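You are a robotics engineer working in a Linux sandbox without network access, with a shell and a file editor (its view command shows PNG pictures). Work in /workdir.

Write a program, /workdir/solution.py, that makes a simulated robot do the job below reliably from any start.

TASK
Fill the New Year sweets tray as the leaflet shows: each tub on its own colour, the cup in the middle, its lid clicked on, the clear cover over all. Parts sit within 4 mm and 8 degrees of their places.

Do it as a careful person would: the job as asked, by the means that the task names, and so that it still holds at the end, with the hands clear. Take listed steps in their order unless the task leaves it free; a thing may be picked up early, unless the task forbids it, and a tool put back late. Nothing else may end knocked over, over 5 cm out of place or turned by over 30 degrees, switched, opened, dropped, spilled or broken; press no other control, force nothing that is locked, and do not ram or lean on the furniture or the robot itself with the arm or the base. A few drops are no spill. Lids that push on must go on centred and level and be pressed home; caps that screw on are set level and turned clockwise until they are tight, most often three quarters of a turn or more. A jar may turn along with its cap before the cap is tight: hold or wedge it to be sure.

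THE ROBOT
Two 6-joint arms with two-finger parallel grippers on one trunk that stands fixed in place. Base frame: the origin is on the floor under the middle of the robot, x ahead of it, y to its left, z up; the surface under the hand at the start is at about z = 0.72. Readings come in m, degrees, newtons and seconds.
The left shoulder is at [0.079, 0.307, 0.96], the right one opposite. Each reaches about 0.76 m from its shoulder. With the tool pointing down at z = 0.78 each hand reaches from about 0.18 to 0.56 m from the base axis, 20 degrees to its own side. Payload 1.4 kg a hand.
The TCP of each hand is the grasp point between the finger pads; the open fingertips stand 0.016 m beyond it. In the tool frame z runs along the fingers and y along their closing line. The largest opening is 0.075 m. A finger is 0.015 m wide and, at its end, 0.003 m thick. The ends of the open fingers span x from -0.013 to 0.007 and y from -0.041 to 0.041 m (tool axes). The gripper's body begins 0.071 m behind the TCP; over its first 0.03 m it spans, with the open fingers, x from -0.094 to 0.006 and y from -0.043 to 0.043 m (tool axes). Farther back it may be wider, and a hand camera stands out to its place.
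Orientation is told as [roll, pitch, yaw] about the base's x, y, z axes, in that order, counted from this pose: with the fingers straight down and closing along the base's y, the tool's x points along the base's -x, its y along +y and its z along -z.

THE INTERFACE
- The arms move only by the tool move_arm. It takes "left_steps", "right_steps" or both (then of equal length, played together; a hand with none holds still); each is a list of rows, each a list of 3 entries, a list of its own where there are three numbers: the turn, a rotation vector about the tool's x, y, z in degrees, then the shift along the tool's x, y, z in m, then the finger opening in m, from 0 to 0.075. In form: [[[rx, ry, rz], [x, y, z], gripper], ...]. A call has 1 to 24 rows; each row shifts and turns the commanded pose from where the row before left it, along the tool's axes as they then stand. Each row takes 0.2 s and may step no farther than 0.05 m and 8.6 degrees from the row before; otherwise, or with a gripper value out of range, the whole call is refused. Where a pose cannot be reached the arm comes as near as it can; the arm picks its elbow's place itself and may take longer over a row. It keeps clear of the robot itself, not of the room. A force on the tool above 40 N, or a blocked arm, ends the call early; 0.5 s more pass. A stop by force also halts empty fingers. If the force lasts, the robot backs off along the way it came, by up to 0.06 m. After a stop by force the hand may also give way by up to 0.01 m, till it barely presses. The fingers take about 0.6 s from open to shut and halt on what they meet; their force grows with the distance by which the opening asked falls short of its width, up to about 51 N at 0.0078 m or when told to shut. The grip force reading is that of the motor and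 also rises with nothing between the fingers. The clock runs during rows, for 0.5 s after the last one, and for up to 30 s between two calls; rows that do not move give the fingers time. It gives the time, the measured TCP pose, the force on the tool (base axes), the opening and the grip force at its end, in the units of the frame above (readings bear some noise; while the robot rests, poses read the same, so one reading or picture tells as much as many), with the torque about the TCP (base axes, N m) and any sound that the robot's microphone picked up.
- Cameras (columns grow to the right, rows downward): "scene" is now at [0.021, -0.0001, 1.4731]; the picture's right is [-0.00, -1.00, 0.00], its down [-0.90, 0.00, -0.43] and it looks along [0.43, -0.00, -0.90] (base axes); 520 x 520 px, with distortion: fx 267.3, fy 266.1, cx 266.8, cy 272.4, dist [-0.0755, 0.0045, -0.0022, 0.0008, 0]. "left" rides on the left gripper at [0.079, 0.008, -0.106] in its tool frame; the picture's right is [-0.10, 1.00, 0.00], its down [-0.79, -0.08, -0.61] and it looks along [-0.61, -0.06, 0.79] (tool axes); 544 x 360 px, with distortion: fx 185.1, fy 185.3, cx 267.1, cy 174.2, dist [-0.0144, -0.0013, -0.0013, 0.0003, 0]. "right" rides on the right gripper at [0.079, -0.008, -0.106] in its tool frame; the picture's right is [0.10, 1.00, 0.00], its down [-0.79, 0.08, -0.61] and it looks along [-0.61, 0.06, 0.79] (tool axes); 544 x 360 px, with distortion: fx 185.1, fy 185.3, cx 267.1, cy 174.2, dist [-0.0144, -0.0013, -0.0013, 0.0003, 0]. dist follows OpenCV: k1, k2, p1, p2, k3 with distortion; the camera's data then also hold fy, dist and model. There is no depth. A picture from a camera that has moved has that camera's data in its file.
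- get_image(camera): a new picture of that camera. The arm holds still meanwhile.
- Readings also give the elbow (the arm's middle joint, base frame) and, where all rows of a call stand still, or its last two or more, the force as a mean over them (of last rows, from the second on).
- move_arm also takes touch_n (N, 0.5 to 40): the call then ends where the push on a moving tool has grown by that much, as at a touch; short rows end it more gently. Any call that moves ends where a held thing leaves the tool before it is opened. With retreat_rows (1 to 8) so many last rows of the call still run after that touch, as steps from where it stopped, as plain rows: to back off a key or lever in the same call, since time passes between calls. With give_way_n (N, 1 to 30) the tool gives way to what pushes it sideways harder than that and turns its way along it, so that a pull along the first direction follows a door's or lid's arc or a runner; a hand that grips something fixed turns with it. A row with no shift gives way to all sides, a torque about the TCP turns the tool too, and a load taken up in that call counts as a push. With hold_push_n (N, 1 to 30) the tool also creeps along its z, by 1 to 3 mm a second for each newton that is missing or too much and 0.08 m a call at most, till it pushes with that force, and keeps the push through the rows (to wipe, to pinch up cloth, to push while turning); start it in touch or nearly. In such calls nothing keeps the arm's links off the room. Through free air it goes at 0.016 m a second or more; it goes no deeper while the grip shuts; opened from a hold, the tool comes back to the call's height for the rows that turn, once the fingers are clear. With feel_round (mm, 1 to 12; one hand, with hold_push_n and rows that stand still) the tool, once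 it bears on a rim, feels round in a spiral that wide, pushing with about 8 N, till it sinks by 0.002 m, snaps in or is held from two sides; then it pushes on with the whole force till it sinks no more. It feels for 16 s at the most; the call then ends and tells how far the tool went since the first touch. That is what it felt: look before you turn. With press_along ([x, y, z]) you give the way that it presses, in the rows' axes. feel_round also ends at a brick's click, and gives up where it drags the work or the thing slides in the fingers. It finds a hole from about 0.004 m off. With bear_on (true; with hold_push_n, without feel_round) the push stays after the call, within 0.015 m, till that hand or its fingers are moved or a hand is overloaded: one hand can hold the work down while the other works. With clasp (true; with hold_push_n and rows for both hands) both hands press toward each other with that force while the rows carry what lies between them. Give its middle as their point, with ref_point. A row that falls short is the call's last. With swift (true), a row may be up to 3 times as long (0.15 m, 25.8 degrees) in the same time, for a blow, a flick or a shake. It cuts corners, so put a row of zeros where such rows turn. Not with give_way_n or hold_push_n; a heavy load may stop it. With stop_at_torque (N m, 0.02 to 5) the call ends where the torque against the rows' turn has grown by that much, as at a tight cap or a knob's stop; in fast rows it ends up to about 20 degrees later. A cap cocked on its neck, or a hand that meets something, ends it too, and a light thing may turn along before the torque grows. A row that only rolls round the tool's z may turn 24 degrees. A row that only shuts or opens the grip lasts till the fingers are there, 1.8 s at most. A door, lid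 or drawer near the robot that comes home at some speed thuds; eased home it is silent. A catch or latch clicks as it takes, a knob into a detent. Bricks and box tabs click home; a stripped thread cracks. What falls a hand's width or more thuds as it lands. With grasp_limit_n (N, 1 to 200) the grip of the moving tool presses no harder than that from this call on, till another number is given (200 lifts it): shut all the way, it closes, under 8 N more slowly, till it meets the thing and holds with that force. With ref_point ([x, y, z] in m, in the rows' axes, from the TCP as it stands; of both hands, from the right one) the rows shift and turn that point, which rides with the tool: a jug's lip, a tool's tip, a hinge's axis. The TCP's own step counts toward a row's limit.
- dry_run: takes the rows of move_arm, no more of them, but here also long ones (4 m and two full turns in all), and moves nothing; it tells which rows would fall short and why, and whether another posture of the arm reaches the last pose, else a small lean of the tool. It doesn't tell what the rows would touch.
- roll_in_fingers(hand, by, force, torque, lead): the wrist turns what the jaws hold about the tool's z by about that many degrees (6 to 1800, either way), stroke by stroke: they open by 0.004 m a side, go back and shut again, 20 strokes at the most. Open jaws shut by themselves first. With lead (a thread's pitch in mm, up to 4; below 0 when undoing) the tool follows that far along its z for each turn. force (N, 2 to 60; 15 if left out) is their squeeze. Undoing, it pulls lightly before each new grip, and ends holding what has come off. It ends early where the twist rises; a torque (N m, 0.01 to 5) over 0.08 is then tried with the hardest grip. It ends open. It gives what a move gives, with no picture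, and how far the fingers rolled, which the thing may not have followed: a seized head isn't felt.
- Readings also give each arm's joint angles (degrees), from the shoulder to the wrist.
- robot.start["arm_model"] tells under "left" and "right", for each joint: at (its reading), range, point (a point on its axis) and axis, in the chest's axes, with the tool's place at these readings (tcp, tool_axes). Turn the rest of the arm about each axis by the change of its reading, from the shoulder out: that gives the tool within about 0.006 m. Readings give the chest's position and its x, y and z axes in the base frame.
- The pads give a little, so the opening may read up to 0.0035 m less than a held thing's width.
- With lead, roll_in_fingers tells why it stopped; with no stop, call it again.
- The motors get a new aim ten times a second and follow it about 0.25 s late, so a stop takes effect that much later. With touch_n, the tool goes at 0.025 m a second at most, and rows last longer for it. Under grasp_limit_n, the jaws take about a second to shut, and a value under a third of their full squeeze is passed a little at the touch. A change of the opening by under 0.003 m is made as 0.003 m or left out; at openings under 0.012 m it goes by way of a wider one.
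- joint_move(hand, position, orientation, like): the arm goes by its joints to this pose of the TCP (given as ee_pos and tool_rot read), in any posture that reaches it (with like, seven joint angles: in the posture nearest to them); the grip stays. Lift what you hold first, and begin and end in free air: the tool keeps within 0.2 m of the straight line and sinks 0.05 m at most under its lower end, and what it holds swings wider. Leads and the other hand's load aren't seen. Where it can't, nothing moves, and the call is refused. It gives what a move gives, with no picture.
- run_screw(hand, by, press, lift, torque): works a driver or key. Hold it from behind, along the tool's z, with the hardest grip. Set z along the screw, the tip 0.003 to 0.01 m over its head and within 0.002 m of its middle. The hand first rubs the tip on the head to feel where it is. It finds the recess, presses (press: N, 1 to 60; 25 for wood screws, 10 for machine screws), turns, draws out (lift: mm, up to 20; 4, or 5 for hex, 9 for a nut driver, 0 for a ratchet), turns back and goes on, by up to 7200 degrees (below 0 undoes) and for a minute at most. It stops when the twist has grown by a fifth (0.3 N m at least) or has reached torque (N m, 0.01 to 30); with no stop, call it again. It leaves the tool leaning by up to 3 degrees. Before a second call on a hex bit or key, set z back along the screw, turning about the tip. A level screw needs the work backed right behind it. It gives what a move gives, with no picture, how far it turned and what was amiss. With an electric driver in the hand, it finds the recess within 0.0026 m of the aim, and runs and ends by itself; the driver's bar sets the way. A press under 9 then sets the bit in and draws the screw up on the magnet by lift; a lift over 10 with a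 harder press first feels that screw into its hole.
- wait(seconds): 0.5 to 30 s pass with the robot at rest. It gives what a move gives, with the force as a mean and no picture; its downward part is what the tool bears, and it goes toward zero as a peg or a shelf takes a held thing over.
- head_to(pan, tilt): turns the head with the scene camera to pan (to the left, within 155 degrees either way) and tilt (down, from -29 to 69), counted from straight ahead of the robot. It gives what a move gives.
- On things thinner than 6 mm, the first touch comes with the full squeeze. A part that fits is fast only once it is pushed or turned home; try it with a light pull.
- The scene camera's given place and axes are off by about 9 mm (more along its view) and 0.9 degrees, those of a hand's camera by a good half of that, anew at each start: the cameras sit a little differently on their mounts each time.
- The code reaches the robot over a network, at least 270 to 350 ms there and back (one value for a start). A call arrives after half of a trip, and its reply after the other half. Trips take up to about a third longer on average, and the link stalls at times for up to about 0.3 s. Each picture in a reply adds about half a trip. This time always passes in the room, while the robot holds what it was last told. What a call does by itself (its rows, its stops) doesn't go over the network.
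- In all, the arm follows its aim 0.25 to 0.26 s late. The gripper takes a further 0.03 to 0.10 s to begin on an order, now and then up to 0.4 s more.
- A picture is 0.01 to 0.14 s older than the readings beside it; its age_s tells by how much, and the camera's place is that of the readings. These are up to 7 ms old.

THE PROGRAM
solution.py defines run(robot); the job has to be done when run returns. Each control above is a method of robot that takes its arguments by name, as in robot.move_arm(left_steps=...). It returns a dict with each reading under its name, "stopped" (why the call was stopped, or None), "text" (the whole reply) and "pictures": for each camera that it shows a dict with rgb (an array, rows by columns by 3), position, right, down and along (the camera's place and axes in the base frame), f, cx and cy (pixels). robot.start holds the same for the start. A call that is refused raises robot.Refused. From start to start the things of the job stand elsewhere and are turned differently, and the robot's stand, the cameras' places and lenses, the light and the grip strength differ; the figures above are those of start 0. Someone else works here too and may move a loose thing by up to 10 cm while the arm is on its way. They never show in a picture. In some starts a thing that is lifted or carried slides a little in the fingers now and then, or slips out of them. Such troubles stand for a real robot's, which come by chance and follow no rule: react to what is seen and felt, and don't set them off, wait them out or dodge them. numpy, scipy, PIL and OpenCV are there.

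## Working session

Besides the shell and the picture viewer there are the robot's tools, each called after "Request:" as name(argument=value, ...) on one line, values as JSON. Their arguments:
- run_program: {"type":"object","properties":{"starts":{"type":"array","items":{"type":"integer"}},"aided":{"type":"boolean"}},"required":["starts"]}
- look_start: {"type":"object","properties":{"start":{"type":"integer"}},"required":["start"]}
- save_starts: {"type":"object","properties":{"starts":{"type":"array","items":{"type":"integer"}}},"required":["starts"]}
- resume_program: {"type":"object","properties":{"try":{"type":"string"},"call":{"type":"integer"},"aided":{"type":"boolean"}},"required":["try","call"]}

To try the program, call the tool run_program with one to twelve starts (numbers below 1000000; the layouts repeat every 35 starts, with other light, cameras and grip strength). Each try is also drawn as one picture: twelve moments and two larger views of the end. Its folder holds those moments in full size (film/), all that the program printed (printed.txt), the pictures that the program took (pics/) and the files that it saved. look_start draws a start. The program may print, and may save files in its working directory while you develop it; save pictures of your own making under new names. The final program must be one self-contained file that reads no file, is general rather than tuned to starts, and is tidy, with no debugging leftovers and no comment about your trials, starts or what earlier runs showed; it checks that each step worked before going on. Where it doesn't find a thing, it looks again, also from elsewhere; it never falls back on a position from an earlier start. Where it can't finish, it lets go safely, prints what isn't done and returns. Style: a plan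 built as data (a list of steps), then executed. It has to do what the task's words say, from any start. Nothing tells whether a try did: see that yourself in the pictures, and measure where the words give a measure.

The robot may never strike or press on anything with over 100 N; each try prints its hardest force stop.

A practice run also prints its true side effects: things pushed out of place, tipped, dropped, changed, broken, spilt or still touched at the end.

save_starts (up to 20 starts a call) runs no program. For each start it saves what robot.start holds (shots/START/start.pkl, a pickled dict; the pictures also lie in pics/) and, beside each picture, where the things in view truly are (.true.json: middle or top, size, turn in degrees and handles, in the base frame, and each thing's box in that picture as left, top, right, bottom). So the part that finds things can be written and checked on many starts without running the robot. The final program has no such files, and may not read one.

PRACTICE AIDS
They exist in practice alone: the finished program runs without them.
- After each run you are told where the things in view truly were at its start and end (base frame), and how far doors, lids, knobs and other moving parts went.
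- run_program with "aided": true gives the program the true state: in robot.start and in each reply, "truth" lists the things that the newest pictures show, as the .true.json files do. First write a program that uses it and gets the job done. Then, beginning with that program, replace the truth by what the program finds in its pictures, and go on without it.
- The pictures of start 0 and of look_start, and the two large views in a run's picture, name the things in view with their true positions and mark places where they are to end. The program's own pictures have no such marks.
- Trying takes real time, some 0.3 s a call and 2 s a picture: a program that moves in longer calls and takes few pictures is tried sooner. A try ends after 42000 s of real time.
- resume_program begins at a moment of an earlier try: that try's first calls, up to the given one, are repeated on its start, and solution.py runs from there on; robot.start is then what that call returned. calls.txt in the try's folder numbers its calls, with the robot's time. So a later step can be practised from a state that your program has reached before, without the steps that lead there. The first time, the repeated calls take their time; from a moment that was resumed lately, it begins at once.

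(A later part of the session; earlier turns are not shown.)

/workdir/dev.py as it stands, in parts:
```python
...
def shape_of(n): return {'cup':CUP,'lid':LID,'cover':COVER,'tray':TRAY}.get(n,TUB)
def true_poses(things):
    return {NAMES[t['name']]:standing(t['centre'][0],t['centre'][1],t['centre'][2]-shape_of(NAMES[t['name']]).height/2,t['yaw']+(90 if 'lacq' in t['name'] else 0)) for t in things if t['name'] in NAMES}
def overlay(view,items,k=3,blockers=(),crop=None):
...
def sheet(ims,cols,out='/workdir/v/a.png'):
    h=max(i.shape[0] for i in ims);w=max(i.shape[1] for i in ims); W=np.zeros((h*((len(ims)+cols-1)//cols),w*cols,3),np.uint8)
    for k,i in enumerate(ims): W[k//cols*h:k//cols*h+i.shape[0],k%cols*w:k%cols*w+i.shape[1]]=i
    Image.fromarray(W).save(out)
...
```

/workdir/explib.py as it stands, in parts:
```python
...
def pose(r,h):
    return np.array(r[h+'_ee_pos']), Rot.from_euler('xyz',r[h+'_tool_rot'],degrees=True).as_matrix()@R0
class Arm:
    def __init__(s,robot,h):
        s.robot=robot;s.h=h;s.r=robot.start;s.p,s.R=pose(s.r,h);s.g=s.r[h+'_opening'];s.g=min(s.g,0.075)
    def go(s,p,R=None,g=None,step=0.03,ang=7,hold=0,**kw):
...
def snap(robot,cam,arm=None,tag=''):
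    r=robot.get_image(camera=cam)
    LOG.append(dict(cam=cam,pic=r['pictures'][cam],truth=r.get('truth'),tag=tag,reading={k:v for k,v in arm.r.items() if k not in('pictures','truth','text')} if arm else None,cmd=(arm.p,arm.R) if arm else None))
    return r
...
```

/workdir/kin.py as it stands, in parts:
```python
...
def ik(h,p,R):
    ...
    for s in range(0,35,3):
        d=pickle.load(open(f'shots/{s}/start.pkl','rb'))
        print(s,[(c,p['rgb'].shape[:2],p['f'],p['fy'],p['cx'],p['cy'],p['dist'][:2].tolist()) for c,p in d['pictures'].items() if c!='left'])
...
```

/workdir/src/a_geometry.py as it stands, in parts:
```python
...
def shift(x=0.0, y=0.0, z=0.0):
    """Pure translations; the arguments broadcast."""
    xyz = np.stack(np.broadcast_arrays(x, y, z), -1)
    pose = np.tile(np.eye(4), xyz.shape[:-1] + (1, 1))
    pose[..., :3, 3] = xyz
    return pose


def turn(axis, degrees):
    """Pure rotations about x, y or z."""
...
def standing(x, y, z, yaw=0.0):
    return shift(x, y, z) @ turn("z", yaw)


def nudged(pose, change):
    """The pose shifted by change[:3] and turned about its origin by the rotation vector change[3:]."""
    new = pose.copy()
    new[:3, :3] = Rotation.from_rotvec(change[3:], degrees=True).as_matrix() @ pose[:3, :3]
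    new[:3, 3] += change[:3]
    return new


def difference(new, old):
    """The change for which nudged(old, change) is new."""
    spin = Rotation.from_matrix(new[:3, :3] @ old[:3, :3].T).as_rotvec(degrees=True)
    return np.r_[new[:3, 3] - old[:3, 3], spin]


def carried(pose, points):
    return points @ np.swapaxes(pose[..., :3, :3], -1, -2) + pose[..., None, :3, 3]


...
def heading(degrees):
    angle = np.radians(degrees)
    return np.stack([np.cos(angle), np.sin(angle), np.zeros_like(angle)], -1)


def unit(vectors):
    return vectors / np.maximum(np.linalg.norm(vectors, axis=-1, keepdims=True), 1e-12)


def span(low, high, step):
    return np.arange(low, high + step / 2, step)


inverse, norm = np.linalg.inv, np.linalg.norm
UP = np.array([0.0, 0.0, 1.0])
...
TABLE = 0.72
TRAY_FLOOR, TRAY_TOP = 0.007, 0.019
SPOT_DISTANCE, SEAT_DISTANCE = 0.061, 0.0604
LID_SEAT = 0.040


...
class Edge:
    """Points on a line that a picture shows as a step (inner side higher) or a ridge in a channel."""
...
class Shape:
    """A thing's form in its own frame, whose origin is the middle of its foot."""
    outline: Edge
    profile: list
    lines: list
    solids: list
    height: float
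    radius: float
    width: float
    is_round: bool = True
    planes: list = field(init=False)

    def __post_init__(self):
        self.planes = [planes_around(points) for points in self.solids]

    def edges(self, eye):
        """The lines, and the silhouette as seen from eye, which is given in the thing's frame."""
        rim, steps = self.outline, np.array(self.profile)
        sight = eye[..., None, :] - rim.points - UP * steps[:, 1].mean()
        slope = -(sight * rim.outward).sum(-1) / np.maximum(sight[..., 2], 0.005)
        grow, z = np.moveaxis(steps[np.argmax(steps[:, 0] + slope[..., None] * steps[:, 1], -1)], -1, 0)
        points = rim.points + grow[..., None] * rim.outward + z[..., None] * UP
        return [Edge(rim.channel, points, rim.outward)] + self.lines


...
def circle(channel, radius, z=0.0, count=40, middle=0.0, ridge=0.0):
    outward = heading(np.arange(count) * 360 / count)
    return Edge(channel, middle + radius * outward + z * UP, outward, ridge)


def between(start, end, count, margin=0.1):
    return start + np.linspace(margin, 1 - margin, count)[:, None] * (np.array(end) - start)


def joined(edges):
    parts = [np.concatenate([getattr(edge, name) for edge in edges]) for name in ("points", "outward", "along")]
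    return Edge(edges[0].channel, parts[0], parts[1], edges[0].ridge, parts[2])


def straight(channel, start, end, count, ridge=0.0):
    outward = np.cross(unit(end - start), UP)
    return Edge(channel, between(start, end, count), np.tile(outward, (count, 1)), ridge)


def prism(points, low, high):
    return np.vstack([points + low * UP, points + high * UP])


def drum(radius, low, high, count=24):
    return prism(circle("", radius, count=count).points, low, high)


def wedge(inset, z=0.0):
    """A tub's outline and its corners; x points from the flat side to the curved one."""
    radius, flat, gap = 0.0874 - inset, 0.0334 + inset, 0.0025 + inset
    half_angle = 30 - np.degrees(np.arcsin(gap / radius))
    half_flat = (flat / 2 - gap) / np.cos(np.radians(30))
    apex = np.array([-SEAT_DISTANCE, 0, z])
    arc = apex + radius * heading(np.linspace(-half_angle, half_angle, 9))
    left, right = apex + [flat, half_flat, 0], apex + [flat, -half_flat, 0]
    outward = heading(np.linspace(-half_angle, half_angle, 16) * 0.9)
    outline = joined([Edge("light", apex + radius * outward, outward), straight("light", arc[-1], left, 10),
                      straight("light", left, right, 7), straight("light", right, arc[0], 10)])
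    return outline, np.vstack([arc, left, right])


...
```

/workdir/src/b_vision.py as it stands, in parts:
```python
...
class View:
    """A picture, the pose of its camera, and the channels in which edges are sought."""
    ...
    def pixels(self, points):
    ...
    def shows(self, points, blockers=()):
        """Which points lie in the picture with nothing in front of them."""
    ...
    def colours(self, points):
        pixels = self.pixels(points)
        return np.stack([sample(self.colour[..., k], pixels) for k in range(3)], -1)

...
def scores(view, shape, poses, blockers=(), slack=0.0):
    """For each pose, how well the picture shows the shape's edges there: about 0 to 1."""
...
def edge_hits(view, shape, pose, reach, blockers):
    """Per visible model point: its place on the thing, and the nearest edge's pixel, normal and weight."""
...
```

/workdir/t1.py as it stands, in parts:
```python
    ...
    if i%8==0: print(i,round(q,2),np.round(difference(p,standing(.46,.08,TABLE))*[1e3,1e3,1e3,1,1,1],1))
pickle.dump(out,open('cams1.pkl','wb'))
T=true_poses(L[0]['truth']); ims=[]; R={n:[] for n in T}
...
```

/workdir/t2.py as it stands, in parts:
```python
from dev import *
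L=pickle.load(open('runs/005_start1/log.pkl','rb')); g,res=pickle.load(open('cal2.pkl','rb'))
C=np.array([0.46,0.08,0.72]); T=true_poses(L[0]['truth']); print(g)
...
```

View /workdir/v/a.png

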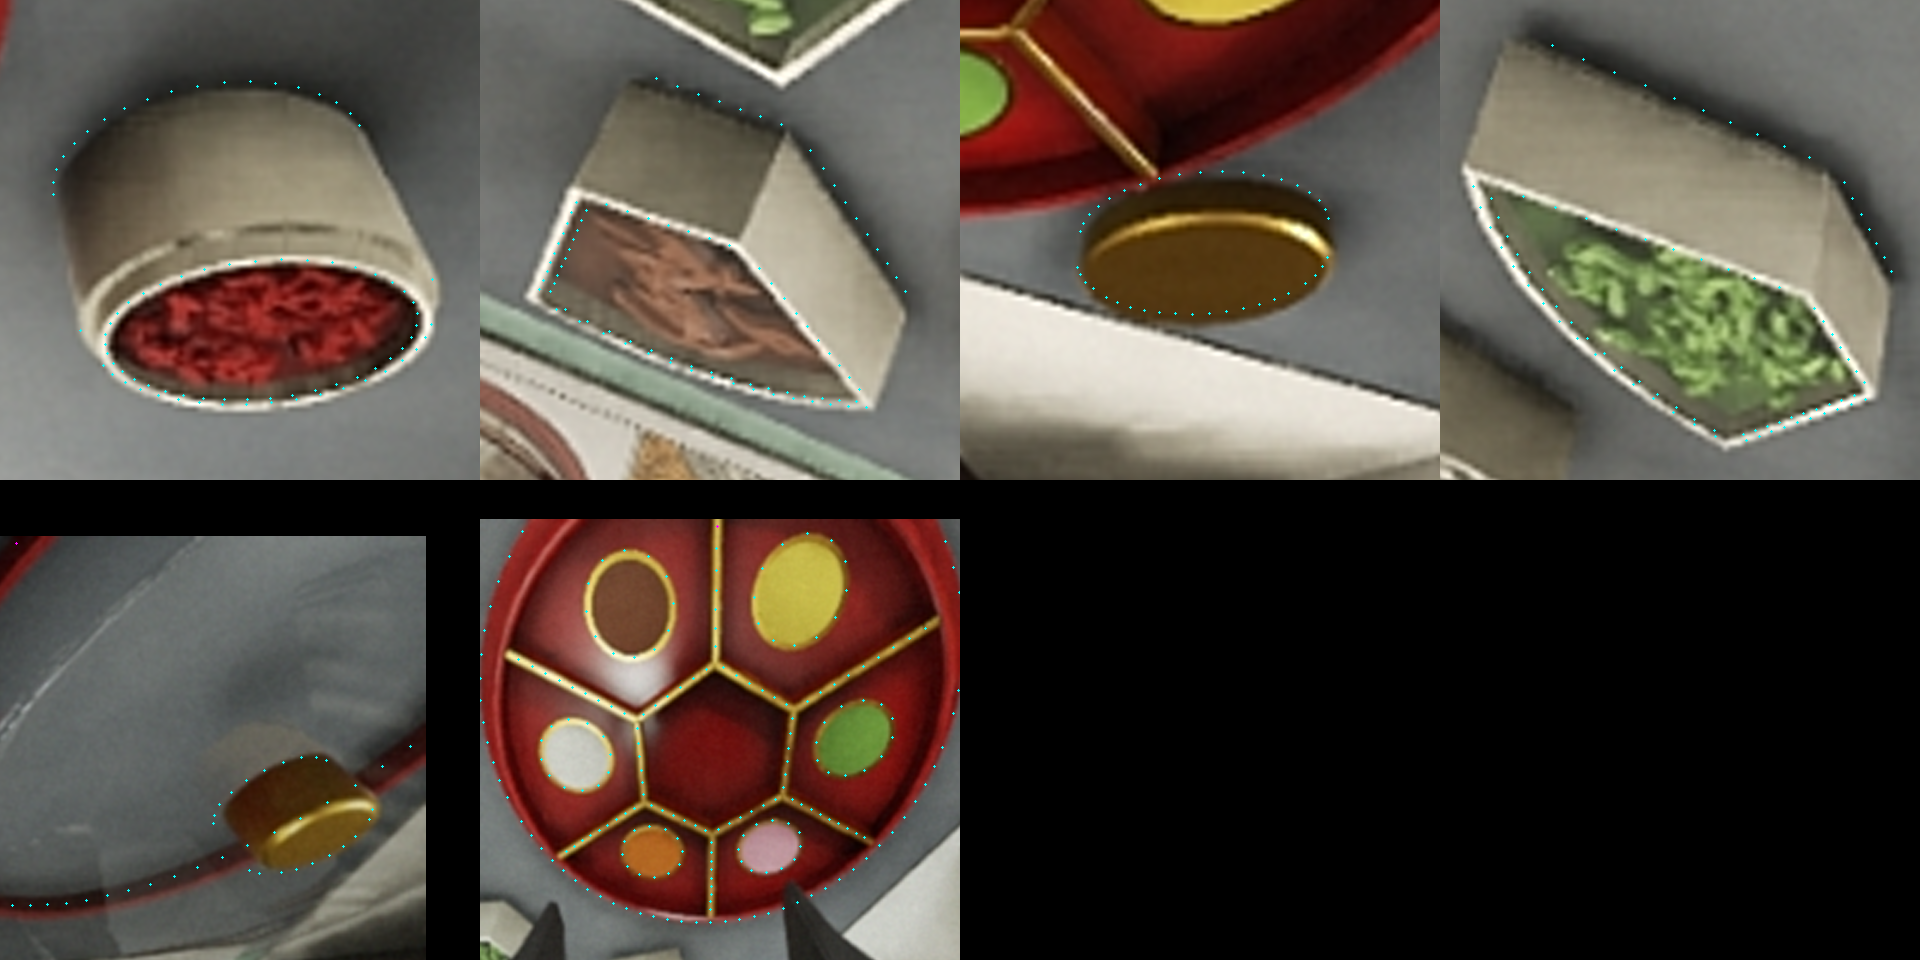

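```bash
cd /workdir && cat > ba.py <<'E'
from dev import *
from scipy.sparse import lil_matrix
L=pickle.load(open('runs/005_start1/log.pkl','rb')); g,res=pickle.load(open('cal2.pkl','rb'))
C=np.array([0.46,0.08,0.72]); T=true_poses(L[0]['truth'])
def cam(i):
    v=View(L[i]['pic']); v.pose=np.eye(4); v.pose[:3,:3]=res[i][0]; v.pose[:3,3]=C+(res[i][1]-C)*1.004+[0,0,0.003]; return v
P0=dict(Rh=35.7,zr=17.4,Rs=61,rs=16,zs=6,Rf=99.5,zf0=3,zf1=6,Rw=93,tR=86.4,tF=34.4,tG=3.5,tin=1,cr=28,cz=39,crim=25,lr=28.5,lz=9.5,lz0=1,kr=13,kz0=60,kz1=77,rr=96,rz=4)
K=list(P0)
def wedge2(radius,flat,gap,z):
    half_angle = 30 - np.degrees(np.arcsin(gap / radius)); half_flat = (flat / 2 - gap) / np.cos(np.radians(30))
    apex = np.array([-SEAT_DISTANCE, 0, z]); arc = apex + radius * heading(np.linspace(-half_angle, half_angle, 9))
    left, right = apex + [flat, half_flat, 0], apex + [flat, -half_flat, 0]
    outward = heading(np.linspace(-half_angle, half_angle, 16) * 0.9)
    return joined([Edge("light", apex + radius * outward, outward), straight("light", arc[-1], left, 10),straight("light", left, right, 7), straight("light", right, arc[0], 10)])
def shapes(x):
    p=type('P',(),{k:v*1e-3 for k,v in zip(K,x)}); c=heading(np.arange(7)*60.); top=p.zr*UP
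    ribs=[straight("gold",top+p.Rh*a,top+end,n,ridge=0.003) for a,b in zip(c,c[1:]) for end,n in ((p.Rh*b,6),(0.089*a,9))]
    spots=[circle("green",p.rs,p.zs,12,p.Rs*heading(30.+60*k)) for k in range(6)]
    rim=wedge2(p.tR,p.tF,p.tG,0.034); rim.ridge=0.002
    return dict(tray=Shape(circle('red',p.Rf,count=72),[(0,p.zf0),(0,p.zf1),(p.Rw-p.Rf,.019)],[joined(ribs),joined(spots)],[],0,0,0),
      tub=Shape(wedge2(p.tR+p.tin,p.tF-p.tin,p.tG-p.tin,0),[(0,0.0005),(0,.034)],[rim],[],0,0,0),
      cup=Shape(circle('light',p.cr),[(0,0.0005),(0,p.cz),(p.crim+.001-p.cr,.046)],[circle('light',p.crim,.046,ridge=.002)],[],0,0,0),
      lid=Shape(circle('gold',p.lr),[(0,p.lz0),(0,p.lz),(-.0015,.011)],[],[],0,0,0),
      cover=Shape(circle('gold',p.kr,count=20),[(0,p.kz0),(0,p.kz1),(-.001,.078)],[circle('red',p.rr,p.rz,72,ridge=.005)],[],0,0,0))
V=[cam(i) for i in res]; N=list(T); x=np.array(list(P0.values()),float)
kind=lambda n:n if n in('tray','cup','lid','cover') else 'tub'
def pts(S,n,v,pose): return np.vstack([e.points for e in S[kind(n)].edges(carried(inverse(pose),v.eye[None])[0])])
def hits(v,S,n,pose,reach):
    bl=[pl@inverse(T[m]) for m in N if m not in(n,'cover') for pl in shape_of(m).planes]
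    show=v.shows; v.shows=lambda P,b=():np.ones(len(P),bool)
    a,t,nr,w=edge_hits(v,S[kind(n)],pose,reach,()); v.shows=show
    P=carried(pose,a); w=w*v.shows(P,bl)*(norm(P-v.eye,axis=1)<0.36)*~((abs(t[:,0]-270)<130)&(t[:,1]>150)&(v.colours(P).max(1)<4))
    i=np.where(w>0.3)[0]; return i,t[i],nr[i]
y=np.zeros(3*len(N))
def opose(n,y): k=N.index(n); return nudged(T[n],np.r_[y[3*k:3*k+2]*1e-3,0,0,0,y[3*k+2]])
for it,reach in enumerate((3,2.5,2,2)):
    S=shapes(x); H=[(k,n,*hits(v,S,n,opose(n,y),reach)) for k,v in enumerate(V) for n in N]; H=[h for h in H if len(h[2])>10]; base=[v.pose for v in V]; nx=len(x)+len(y)
    def f(z):
        S=shapes(z[:len(x)]); yy=z[len(x):nx]; O={n:opose(n,yy) for n in N}
        for k,v in enumerate(V): v.pose=nudged(base[k],z[nx+6*k:nx+6*k+6]*[1e-3,1e-3,1e-3,1,1,1])
        return np.concatenate([((V[k].pixels(carried(O[n],pts(S,n,V[k],O[n])[i]))-t)*nr).sum(1) for k,n,i,t,nr in H]+[np.tile(yy/0.3*0.1,100),(z[:len(x)]-list(P0.values()))*0.1])
    m=sum(len(h[2]) for h in H); SP=lil_matrix((m+100*len(y)+len(x),nx+6*len(V)));o=0; SP[:,:nx]=1
    for k,n,i,t,nr in H: SP[o:o+len(i),nx+6*k:nx+6*k+6]=1;o+=len(i)
    r=least_squares(f,np.r_[x,y,np.zeros(6*len(V))],jac_sparsity=SP,loss='cauchy',f_scale=0.5,x_scale='jac',max_nfev=8,diff_step=None); f(r.x); x=r.x[:len(x)];y=r.x[len(x):nx]
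    print({k:round(float(a),1) for k,a in zip(K,x)},np.median(abs(r.fun[:m])),flush=True)
print({n:np.round(y[3*k:3*k+3],1).tolist() for k,n in enumerate(N)})
pickle.dump({i:v.pose for i,v in zip(res,V)},open('cams1.pkl','wb'))
E
time python ba.py
```

```text
{'Rh': 35.6, 'zr': 17.8, 'Rs': 60.9, 'rs': 16.1, 'zs': 6.2, 'Rf': 99.8, 'zf0': 2.9, 'zf1': 6.1, 'Rw': 91.8, 'tR': 86.6, 'tF': 34.3, 'tG': 3.5, 'tin': 0.7, 'cr': 27.6, 'cz': 40.1, 'crim': 24.6, 'lr': 28.3, 'lz': 9.5, 'lz0': 2.2, 'kr': 12.8, 'kz0': 58.4, 'kz1': 77.2, 'rr': 94.5, 'rz': 6.7} 0.3092613768072783
{'Rh': 35.6, 'zr': 17.9, 'Rs': 60.8, 'rs': 16.1, 'zs': 6.3, 'Rf': 99.8, 'zf0': 3.2, 'zf1': 6.1, 'Rw': 91.8, 'tR': 86.6, 'tF': 34.3, 'tG': 3.4, 'tin': 0.7, 'cr': 27.6, 'cz': 40.5, 'crim': 24.6, 'lr': 28.2, 'lz': 9.6, 'lz0': 1.9, 'kr': 12.6, 'kz0': 57.8, 'kz1': 77.4, 'rr': 94.5, 'rz': 10.8} 0.28353283330333573
{'Rh': 35.6, 'zr': 18.0, 'Rs': 60.7, 'rs': 16.2, 'zs': 6.3, 'Rf': 99.8, 'zf0': 3.4, 'zf1': 6.0, 'Rw': 91.8, 'tR': 86.6, 'tF': 34.3, 'tG': 3.4, 'tin': 0.8, 'cr': 27.5, 'cz': 40.7, 'crim': 24.6, 'lr': 28.2, 'lz': 9.6, 'lz0': 1.6, 'kr': 12.4, 'kz0': 57.6, 'kz1': 77.4, 'rr': 94.7, 'rz': 11.5} 0.2634376675273957
{'Rh': 35.6, 'zr': 18.0, 'Rs': 60.7, 'rs': 16.2, 'zs': 6.3, 'Rf': 99.9, 'zf0': 3.6, 'zf1': 6.0, 'Rw': 91.8, 'tR': 86.7, 'tF': 34.3, 'tG': 3.4, 'tin': 0.8, 'cr': 27.5, 'cz': 40.8, 'crim': 24.6, 'lr': 28.2, 'lz': 9.7, 'lz0': 1.5, 'kr': 12.3, 'kz0': 57.5, 'kz1': 77.4, 'rr': 94.8, 'rz': 11.7} 0.2620081277929794
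{'tray': [-0.0, 0.0, 0.0], 'orange': [-0.1, 0.0, 0.1], 'pink': [-0.9, 0.2, 0.2], 'green': [-0.2, -0.3, 0.0], 'yellow': [-0.1, -0.2, 0.1], 'brown': [0.1, -1.2, -0.0], 'white': [-0.0, -0.1, -0.0], 'cup': [-0.4, 0.5, -0.0], 'cover': [-0.4, 0.1, -0.0], 'lid': [0.4, 0.7, 0.0]}
real	1m4.167s
user	1m6.235s
sys	0m0.894s
```

```bash
cd /workdir && python - <<'E'
from dev import *
L=pickle.load(open('runs/007_start1/log.pkl','rb'))
print([(i,e['cam'],e['tag']) for i,e in enumerate(L) if i>22])
sheet([cv2.resize(L[i]['pic']['rgb'],None,fx=1.2,fy=1.2,interpolation=cv2.INTER_CUBIC) for i in (25,27,28,29,31,33,41,43,45)],3)
E
```

```text
[(23, 'right', 'cross'), (24, 'scene', ''), (25, 'left', 'cup'), (26, 'left', 'cup'), (27, 'left', 'cup'), (28, 'left', 'cup'), (29, 'left', 'lid'), (30, 'left', 'lid'), (31, 'left', 'lid'), (32, 'left', 'lid'), (33, 'left', 'lid'), (34, 'left', 'lid'), (35, 'left', 'press'), (36, 'left', 'press'), (37, 'left', 'press'), (38, 'left', 'press'), (39, 'left', 'lidon'), (40, 'scene', ''), (41, 'left', 'cover'), (42, 'left', 'cover'), (43, 'left', 'cover'), (44, 'left', 'cover'), (45, 'left', 'cover'), (46, 'left', 'cover')]
```

View /workdir/v/a.png

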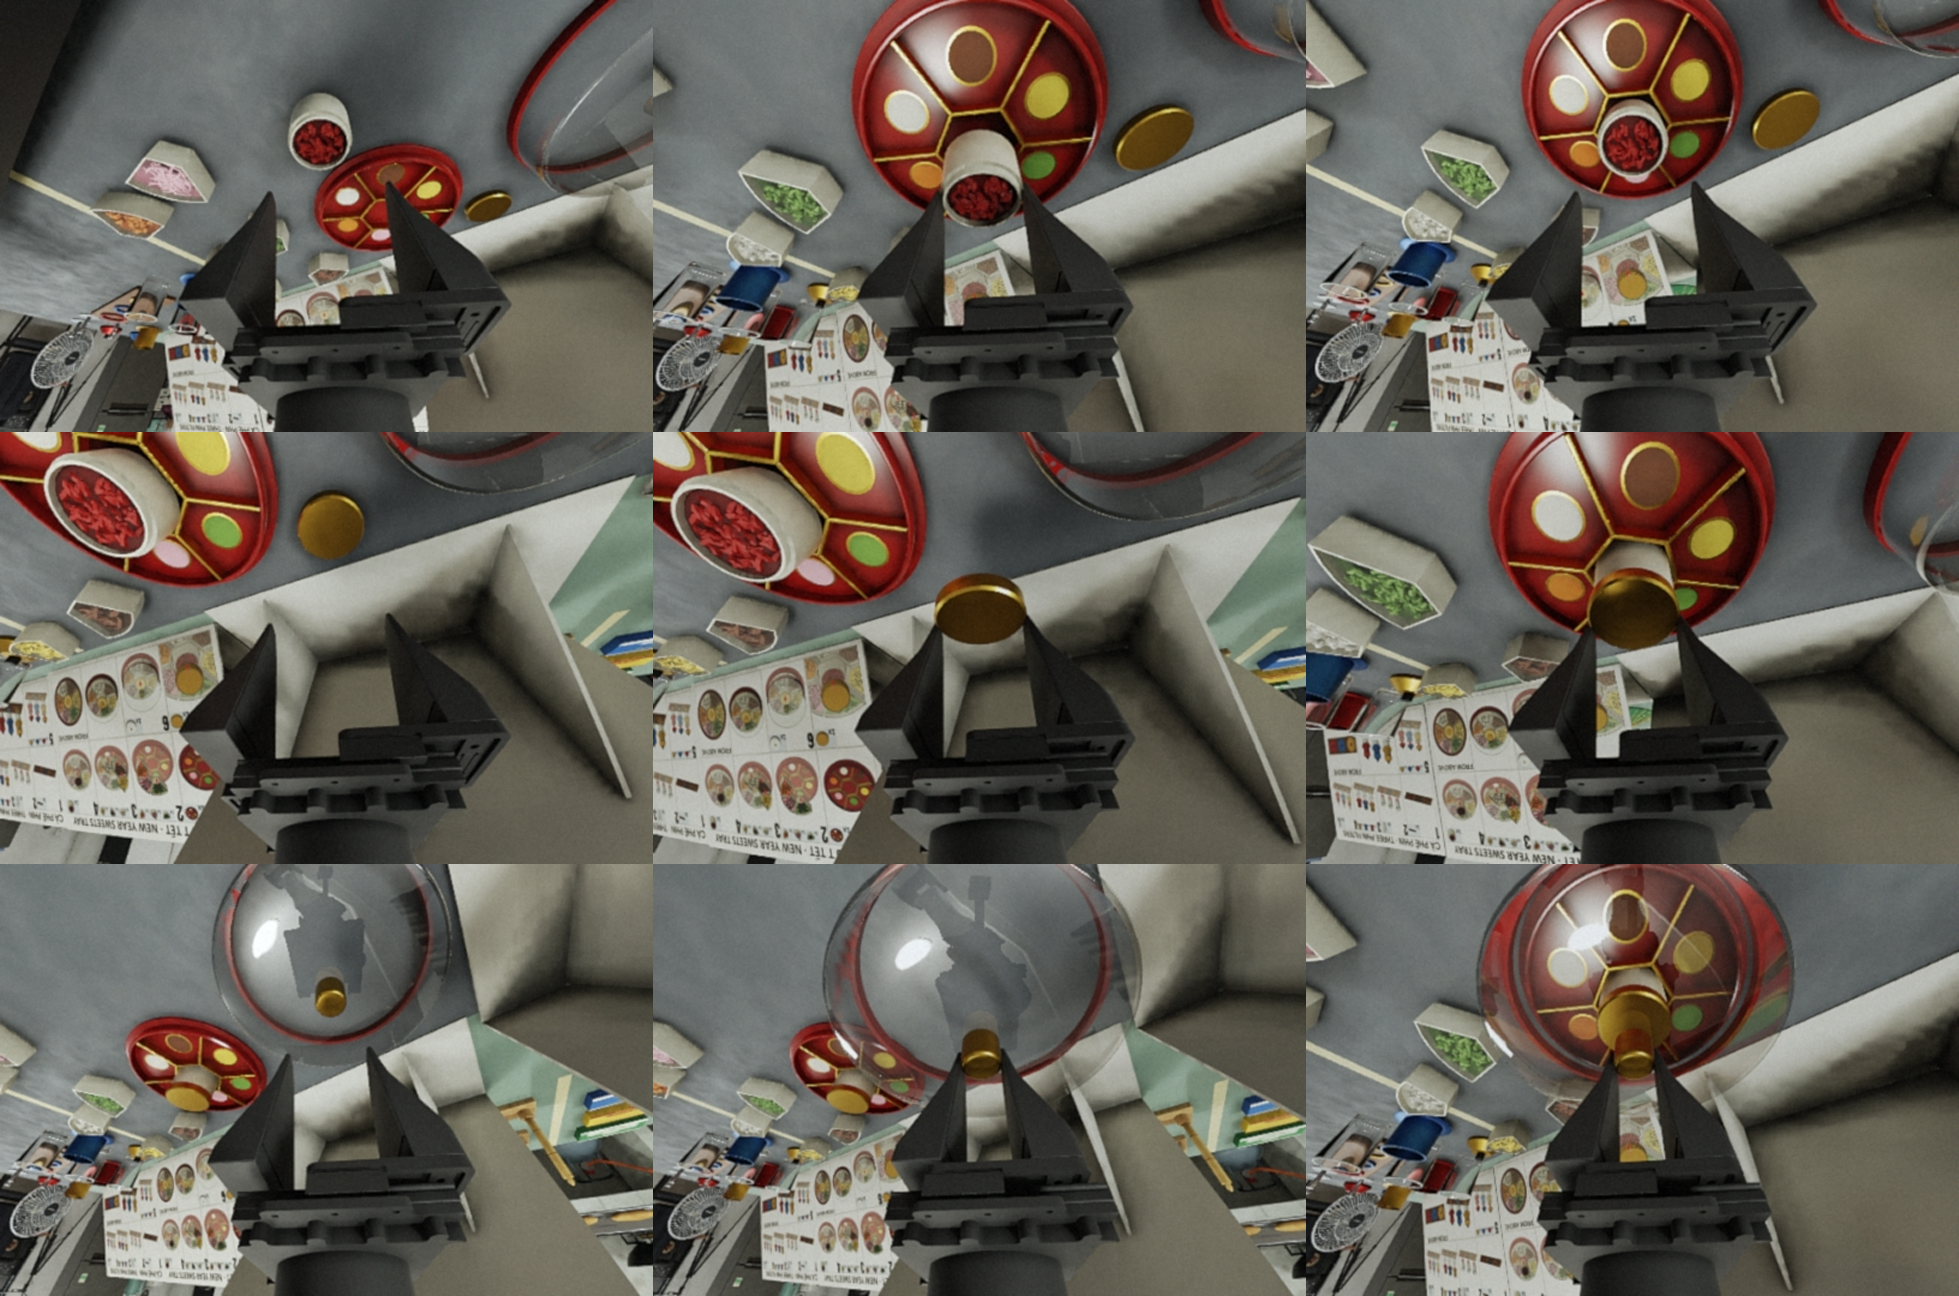

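```bash
cd /workdir && python - <<'E'
s=open('src/a_geometry.py').read()
a=s.index('def wedge(');
new='''def wedge(inset, z=0.0, ridge=0.0):
    """A tub's outline and its corners; x points from the flat side to the curved one."""
    radius, flat, gap = 0.0874 - inset, 0.0335 + inset, 0.0026 + inset
    half_angle = 30 - np.degrees(np.arcsin(gap / radius))
    half_flat = (flat / 2 - gap) / np.cos(np.radians(30))
    apex = np.array([-SEAT_DISTANCE, 0, z])
    arc = apex + radius * heading(np.linspace(-half_angle, half_angle, 9))
    left, right = apex + [flat, half_flat, 0], apex + [flat, -half_flat, 0]
    outward = heading(np.linspace(-half_angle, half_angle, 16) * 0.9)
    outline = joined([Edge("light", apex + radius * outward, outward, ridge), straight("light", arc[-1], left, 10),
                      straight("light", left, right, 7), straight("light", right, arc[0], 10)])
    return outline, np.vstack([arc, left, right])


SPOTS = 0.0607 * heading(30.0 + 60 * np.arange(6)) + 0.0063 * UP


def tray_lines():
    corners = heading(np.arange(7) * 60.0)
    top = 0.018 * UP
    ribs = [straight("gold", top + 0.0356 * a, top + end, count, ridge=0.003)
            for a, b in zip(corners, corners[1:]) for end, count in ((0.0356 * b, 6), (0.089 * a, 9))]
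    return [joined(ribs), joined([circle("green", 0.0162, count=12, middle=spot) for spot in SPOTS])]


TRAY = Shape(circle("red", 0.0998, count=72), [(0, 0.0036), (0, 0.006), (-0.008, 0.019)], tray_lines(),
             [drum(0.0995, 0, TRAY_FLOOR, 36), drum(0.0925, 0, 0.019, 36)], 0.019, 0.0995)
TUB = Shape(wedge(0)[0], [(0, 0.0005), (0, 0.034)], [wedge(0.0008, 0.034, ridge=0.002)[0]],
            [prism(wedge(0)[1], 0, 0.034)], 0.034, 0.048, width=0.054, hold=0.019, is_round=False)
CUP = Shape(circle("light", 0.0275), [(0, 0.0005), (0, 0.0408), (-0.002, 0.046)],
            [circle("light", 0.0246, 0.046, ridge=0.002)], [drum(0.028, 0, 0.046)], 0.046, 0.028,
            width=0.056, hold=0.033)
LID = Shape(circle("gold", 0.0282), [(0, 0.0015), (0, 0.0097), (-0.0015, 0.011)], [],
            [drum(0.0285, 0, 0.011)], 0.011, 0.0285, width=0.057, hold=0.002)
COVER = Shape(circle("gold", 0.0123, count=20), [(0, 0.0575), (0, 0.0774), (-0.001, 0.078)],
              [circle("red", 0.0955, 0.005, 72, ridge=0.007)],
              [drum(0.097, 0, 0.057, 36), drum(0.013, 0.057, 0.078)], 0.078, 0.097, width=0.026, hold=0.062)
'''
s=s[:a]+new
s=s.replace('''TRAY_FLOOR, TRAY_TOP = 0.007, 0.019
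SPOT_DISTANCE, SEAT_DISTANCE = 0.061, 0.0604
LID_SEAT = 0.040
''','''TRAY_FLOOR, SEAT_DISTANCE, LID_SEAT = 0.007, 0.0604, 0.040
''')
s=s.replace('''    """A thing's form in its own frame, whose origin is the middle of its foot."""''','''    """A thing's form in its own frame, whose origin is the middle of its foot.

    The profile lists (growth of the outline, height); width and hold give the grip and its height.
    """''')
s=s.replace('''    height: float
    radius: float
    width: float
''','''    height: float = 0.0
    radius: float = 0.0
    width: float = 0.0
    hold: float = 0.0
''')
s=s.replace('''        rim, steps = self.outline, np.array(self.profile)
''','''        if self.outline is None:
            return self.lines
        rim, steps = self.outline, np.array(self.profile)
''')
open('src/a_geometry.py','w').write(s)
E
cat > src/c_kinematics.py <<'E'


# ---------------------------------------------------------------- the robot's build

SIDE = {"left": 1, "right": -1}
DOWN = turn("y", 180)
TIP = shift(0.001, 0, 0.016)
UPPER_ARM, FOREARM, ELBOW_OFFSET, WRIST_LINK = 0.264, 0.2523, 13.77, 0.074
WRIST_TO_TCP = shift(0.045, 0, 0.166)
FULL_OPENING = 0.075


def shoulder(hand):
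    return np.array([0.06, 0.3 * SIDE[hand], 0.96])


def tool_pose(hand, joints):
    """Forward kinematics; joints are swing, shoulder, elbow, wrist pitch, wrist cant and roll."""
    swing, lift, bend, pitch, cant, roll = np.moveaxis(joints, -1, 0)
    return (shift(*shoulder(hand)) @ turn("z", swing) @ shift(0.02) @ turn("y", lift) @ shift(z=UPPER_ARM)
            @ turn("y", bend - ELBOW_OFFSET) @ shift(z=FOREARM) @ turn("y", pitch + ELBOW_OFFSET)
            @ shift(z=WRIST_LINK) @ turn("x", cant) @ turn("z", roll) @ WRIST_TO_TCP)


def joint_angles(hand, pose):
    """Inverse kinematics, and the distance that upper arm and forearm have to span."""
    wrist = (pose @ inverse(WRIST_TO_TCP))[..., :3, 3] - shoulder(hand)
    swing = np.degrees(np.arctan2(wrist[..., 1], wrist[..., 0]))
    local = turn("z", -swing) @ pose
    pitch = np.arctan2(local[..., 0, 2], local[..., 2, 2]) % (2 * np.pi)
    out = np.hypot(wrist[..., 0], wrist[..., 1]) - 0.02 - WRIST_LINK * np.sin(pitch)
    up = wrist[..., 2] - WRIST_LINK * np.cos(pitch)
    stretch = np.hypot(out, up)
    bend = np.arccos(np.clip((stretch ** 2 - UPPER_ARM ** 2 - FOREARM ** 2) / (2 * UPPER_ARM * FOREARM), -1, 1))
    lift = np.arctan2(out, up) - np.arctan2(FOREARM * np.sin(bend), UPPER_ARM + FOREARM * np.cos(bend))
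    local = turn("y", -np.degrees(pitch)) @ local
    cant = np.arctan2(-local[..., 1, 2], local[..., 2, 2])
    roll = np.arctan2(-local[..., 0, 1], local[..., 0, 0])
    joints = np.degrees(np.stack([np.radians(swing), lift, bend, pitch - lift - bend, cant, roll], -1))
    return joints + [0, 0, ELBOW_OFFSET, -ELBOW_OFFSET, 0, 0], stretch
E
python - <<'E'
from dev import *
import kin
d=pickle.load(open('shots/1/start.pkl','rb'))
for h in SIDE:
    P=shift(*d[h+'_ee_pos']); r=d[h+'_tool_rot']; P=P@turn('z',r[2])@turn('y',r[1])@turn('x',r[0])@DOWN
    q,D=joint_angles(h,P); print(np.round(q,1),d[h+'_joint angles'],np.abs(tool_pose(h,q)-P).max())
    print([ (j['range']) for j in d['arm_model'][h]['joints']] if 'joints' in d['arm_model'][h] else d['arm_model'][h])
P=standing(.4,-.1,.8,50)@turn('x',12)@turn('y',-25)@DOWN
q,D=joint_angles('right',P); print(q,D,kin.ik('right',P[:3,3],P[:3,:3]),np.abs(tool_pose('right',q)-P).max())
E
```

```text
[-30.6  15.5  81.4  82.8   0.4 -30.4] [30.7, 15.3, 0.0, 81.7, 82.8, 89.5, 30.5] 2.3245294578089215e-16
{'at': [30.67, 15.32, 0.0, 81.68, 82.77, 89.53, 30.49], 'range': [[-148.0, 173.0], [-88.0, 118.0], [0.0, 0.0], [2.0, 175.0], [-88.0, 88.0], [2.0, 178.0], [-118.0, 118.0]], 'point': [[0.06, 0.3, -0.0409], [0.0772, 0.2898, 0.0], [0.0772, 0.2898, 0.0], [0.1372, 0.2542, 0.2546], [0.3526, 0.1264, 0.2843], [0.3869, 0.1061, 0.2105], [0.3529, 0.126, 0.175]], 'axis': [[0.0, 0.0, -1.0], [0.5102, 0.8601, 0.0], [0.0, 0.0, 0.0], [0.5102, 0.8601, 0.0], [0.5102, 0.8601, 0.0], [0.8601, -0.5102, 0.004], [0.0008, 0.0091, 1.0]], 'slides': [False, False, False, False, False, False, False], 'tcp': [0.3088, 0.1249, 0.044], 'tool_axes': [[-1.0, 0.0032, 0.0008], [0.0032, 1.0, -0.0091], [-0.0008, -0.0091, -1.0]]}
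[29.7 14.3 80.6 85.3  0.2 29.5] [29.8, 14.2, 0.0, 80.7, 85.4, 90.2, 29.6] 2.220446049250313e-16
{'at': [29.76, 14.15, 0.0, 80.68, 85.36, 90.18, 29.58], 'range': [[-148.0, 173.0], [-88.0, 118.0], [0.0, 0.0], [2.0, 175.0], [-88.0, 88.0], [2.0, 178.0], [-118.0, 118.0]], 'point': [[0.06, -0.3, -0.0409], [0.0773, -0.2901, 0.0], [0.0773, -0.2901, 0.0], [0.1334, -0.258, 0.256], [0.3497, -0.1343, 0.2951], [0.3838, -0.1148, 0.221], [0.3494, -0.1346, 0.1858]], 'axis': [[0.0, 0.0, 1.0], [-0.4964, 0.8681, 0.0], [0.0, 0.0, 0.0], [-0.4964, 0.8681, 0.0], [-0.4964, 0.8681, 0.0], [-0.8681, -0.4964, 0.0033], [-0.0013, -0.0044, -1.0]], 'slides': [False, False, False, False, False, False, False], 'tcp': [0.3053, -0.1353, 0.0549], 'tool_axes': [[-1.0, -0.0032, 0.0013], [-0.0032, 1.0, -0.0044], [-0.0013, -0.0044, -1.0]]}
[ 23.98127089  30.81049241 109.66921976  20.99076525 -20.7764284  -19.92334673] 0.3459185574124319 (array([ 23.98127089,  30.81049241, 109.66921976,  20.99076525,  69.2235716 , -19.92334673]), np.float64(0.34591855741243177)) 2.220446049250313e-16
```

```bash
cd /workdir && cat > t3.py <<'E'
from dev import *
L=pickle.load(open('runs/005_start1/log.pkl','rb')); cams=pickle.load(open('cams1.pkl','rb'))
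TR=standing(.46,.08,TABLE)
def reading(r,h):
    a=r[h+'_tool_rot']; return shift(*r[h+'_ee_pos'])@turn('z',a[2])@turn('y',a[1])@turn('x',a[0])@DOWN
MT={}
for h in SIDE:
    I=[i for i in cams if L[i]['cam']==h]
    RP=np.array([View(L[i]['pic']).pose for i in I]); M=np.array([inverse(reading(L[i]['reading'],h))@p for i,p in zip(I,RP)])
    M0=nudged(M[0],np.mean([difference(m,M[0]) for m in M],0)); print(h,np.round(M0,4))
    Q=joint_angles(h,RP@inverse(M0))[0]; seen=np.array([inverse(cams[i])@TR for i in I])
    def cam(x,Q):
        a=np.radians(Q); f2=np.sin(a[:,1]); f4=np.sin(a[:,1]+a[:,2]-np.radians(13.77)); f5=np.sin(a[:,1]+a[:,2]+a[:,3])
        dq=np.tile(x[:6],(len(Q),1)); dq[:,1]+=x[12]*(f2+0.6*f4+0.25*f5); dq[:,2]+=x[13]*(f4+0.4*f5); dq[:,3]+=x[14]*f5
        return tool_pose(h,Q+dq)@nudged(M0,x[6:12])
    for sag in (1e-3,.5):
      S=np.r_[[1.5]*6,[.005]*3,[.6]*3,[sag]*3,.01,.01,1.5]
      def res(z,k):
        x=z*S; t=nudged(TR,np.r_[x[15:17],0,0,0,x[17]]); return np.array([difference(c@s,t) for c,s in zip(cam(x,Q[k]),seen[k])])
      def solve(k): return least_squares(lambda z:np.r_[(res(z,k)/([.0006]*3+[.25]*3)).ravel(),z],np.zeros(18)).x
      al=np.arange(len(I)); z=solve(al); print(' all',np.round(z*S*np.r_[[1]*6,[1e3]*3,[1]*6,1e3,1e3,1],2),np.round(res(z,al).std(0)*[1e3,1e3,1e3,1,1,1],2))
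      if sag>.1: MT[h]=(M0,nudged(M0,(z*S)[6:12]))
      rng=np.random.default_rng(0); E=[];MM=[]
      for t in range(8):
        k=rng.choice(len(I),6,replace=False); z2=solve(k); E.append(res(z2,al)); MM.append(((z2-z)*S)[6:9]*1e3)
      print('   6 views rms',np.round(np.sqrt((np.vstack(E)**2).mean(0))*[1e3,1e3,1e3,1,1,1],2),'mount err',np.round(np.sqrt((np.array(MM)**2).mean(0)),1))
pickle.dump(MT,open('mt1.pkl','wb'))
E
python t3.py
```

```text
left [[-0.0984 -0.7866 -0.6096  0.0795]
 [ 0.9951 -0.0777 -0.0604  0.0094]
 [ 0.0002 -0.6126  0.7904 -0.1061]
 [ 0.      0.      0.      1.    ]]
 all [ 0.09 -0.41  1.13  1.52 -0.79 -1.22  6.27 -6.11 -3.7   0.18 -0.43  0.01  0.    0.    0.   -9.    1.    0.53] [0.53 0.86 0.55 0.15 0.18 0.19]
   6 views rms [0.73 1.1  0.56 0.18 0.2  0.2 ] mount err [0.8 0.4 0.9]
 all [ 0.09 -0.98  0.66  1.71 -0.78 -1.19  6.52 -6.   -2.34  0.17 -0.46  0.01  0.39  0.28  0.58 -8.99  1.18  0.5 ] [0.48 0.8  0.47 0.13 0.17 0.19]
   6 views rms [0.69 1.12 0.55 0.16 0.19 0.2 ] mount err [1.  0.4 1.3]
right [[ 0.0967 -0.7867 -0.6097  0.0806]
 [ 0.9953  0.0771  0.0584 -0.008 ]
 [ 0.0011 -0.6125  0.7905 -0.1067]
 [ 0.      0.      0.      1.    ]]
 all [-0.32 -0.03  0.67  0.42  0.11  0.73  6.74 -0.5  -5.12 -0.11 -0.96  0.12  0.    0.    0.   -1.83 -0.27  0.09] [0.82 0.86 0.59 0.13 0.17 0.17]
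   6 views rms [0.96 1.14 0.62 0.21 0.23 0.18] mount err [1.3 0.7 2.1]
 all [-0.32 -0.1   0.7   0.41  0.11  0.75  6.75 -0.49 -5.03 -0.1  -0.97  0.12  0.05 -0.04  0.08 -1.83 -0.24  0.08] [0.83 0.85 0.59 0.14 0.17 0.17]
   6 views rms [0.96 1.18 0.65 0.2  0.22 0.18] mount err [1.3 0.6 2.1]
```

```bash
cd /workdir && cat > t4.py <<'E'
from dev import *
L=pickle.load(open('runs/005_start1/log.pkl','rb')); MT=pickle.load(open('mt1.pkl','rb'))
ZO=np.array([14,0,-15,-30,-50])*1e-3; ZB=np.array([14,4,-4,-14,-25])*1e-3
def fingers(x,op):
    x=x*1e-3; E=[]
    for s in (-1,1):
        for z,X,Y,o in ((ZO,x[0]+x[11]*ZO*20,s*(op/2+x[1:6]),s),(ZB,x[6:11],s*(op/2+x[12]+0*ZB),-s)):
            K=np.c_[X,Y,z]
            for a,b in zip(K,K[1:]):
                p=between(a,b,4,0.125); E.append(Edge('dark',p,np.tile([0,o,0.],(4,1)),0,np.tile(unit(b-a),(4,1))))
    return Shape(None,[],[joined(E)],[])
x=np.array([8,2.5,4,7.5,13,22,-8,-16,-23,-30,-42,0,0.]); x0=x.copy()
D=[]
for e in L:
    if e['cam']=='scene' or e['reading'][e['cam']+'_opening']<0.025: continue
    v=View(e['pic']); v.pose=MT[e['cam']][1]; D.append((v,e['reading'][e['cam']+'_opening'],4 if e['tag']=='open' else 1))
for reach in (5,3,2,2):
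    H=[edge_hits(v,fingers(x,o),np.eye(4),reach,()) for v,o,w in D]
    f=lambda x:np.concatenate([((v.pixels(fingers(x,o).lines[0].points)-h[1])*h[2]).sum(1)*h[3]*w**.5 for (v,o,w),h in zip(D,H)]+[(x-x0)*0.3])
    r=least_squares(f,x,loss='cauchy',f_scale=0.7); x=r.x; print(np.round(x,1),np.median(abs(r.fun[r.fun!=0])))
F=fingers(x,0.075); R={'left':[],'right':[]}; ims=[]
def reading(r,h):
    a=r[h+'_tool_rot']; return shift(*r[h+'_ee_pos'])@turn('z',a[2])@turn('y',a[1])@turn('x',a[0])@DOWN
for s in range(35):
    d=pickle.load(open(f'shots/{s}/start.pkl','rb'))
    for h in R:
        v=View(d['pictures'][h]); v.pose=inverse(reading(d,h))@v.pose
        G=[shift(*a) for a in product(span(-.009,.009,.0015),span(-.009,.009,.0015),span(-.009,.009,.003))]; p=G[np.argmax(scores(v,F,np.array(G),slack=.7))]
        p,q=fit(v,F,p,[.005]*3+[.6]*3,prior=np.eye(4)); R[h].append(np.r_[difference(p,np.eye(4))*[1e3,1e3,1e3,1,1,1],q,v.eye*1e3])
        if s in (1,2,3): ims.append(overlay(v,[(F,p)],2.5,crop=320)[140:-100])
for h in R: print(h,np.round(np.mean(R[h],0),2),np.round(np.std(R[h],0),2),np.round(np.min(R[h],0),1),np.round(np.max(R[h],0),1),np.round(R[h][1],2),sep='\n')
sheet(ims,3)
E
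python t4.py
```

```text
[  6.4   3.6   6.2   9.8  16.7  25.2 -12.8 -22.4 -27.7 -33.2 -38.9  -0.1   1.7] 0.23166284746347873
[  6.    4.4   6.4  10.2  16.8  24.7 -14.1 -21.7 -27.2 -32.8 -39.1  -0.8   1.7] 0.22077564268768435
[  5.9   4.5   6.5  10.3  16.8  24.7 -14.2 -22.1 -27.4 -33.  -39.4  -1.    1.8] 0.23908531780404244
[  5.8   4.6   6.6  10.4  16.9  24.6 -14.2 -22.  -27.4 -32.9 -39.4  -1.1   1.8] 0.24816469858229206
left
[  -0.34   -0.21   -1.5     0.11    0.39   -0.1     0.88   79.53    9.4  -106.13]
[3.8  4.23 4.39 0.24 0.22 0.1  0.1  0.17 0.17 0.15]
[  -6.8   -8.   -14.6   -0.4   -0.1   -0.3    0.5   79.3    9.  -106.4]
[   8.9    7.     6.4    0.5    0.9    0.1    1.    80.1    9.7 -105.7]
[  -5.45    6.3     3.1    -0.16    0.35   -0.1     0.92   79.54    9.5  -105.99]
right
[   0.64   -0.13    0.29   -0.02    0.31    0.06    0.86   80.53   -8.05 -106.56]
[3.76 3.61 5.44 0.28 0.19 0.13 0.05 0.46 0.2  0.58]
[  -8.5   -6.7   -9.1   -0.5   -0.    -0.2    0.8   78.2   -8.4 -107. ]
[   8.1    7.2   15.3    0.7    0.8    0.3    1.    81.1   -7.5 -103.4]
[  -5.35    0.56    6.12   -0.11    0.51    0.1     0.84   80.41   -7.98 -106.72]
```

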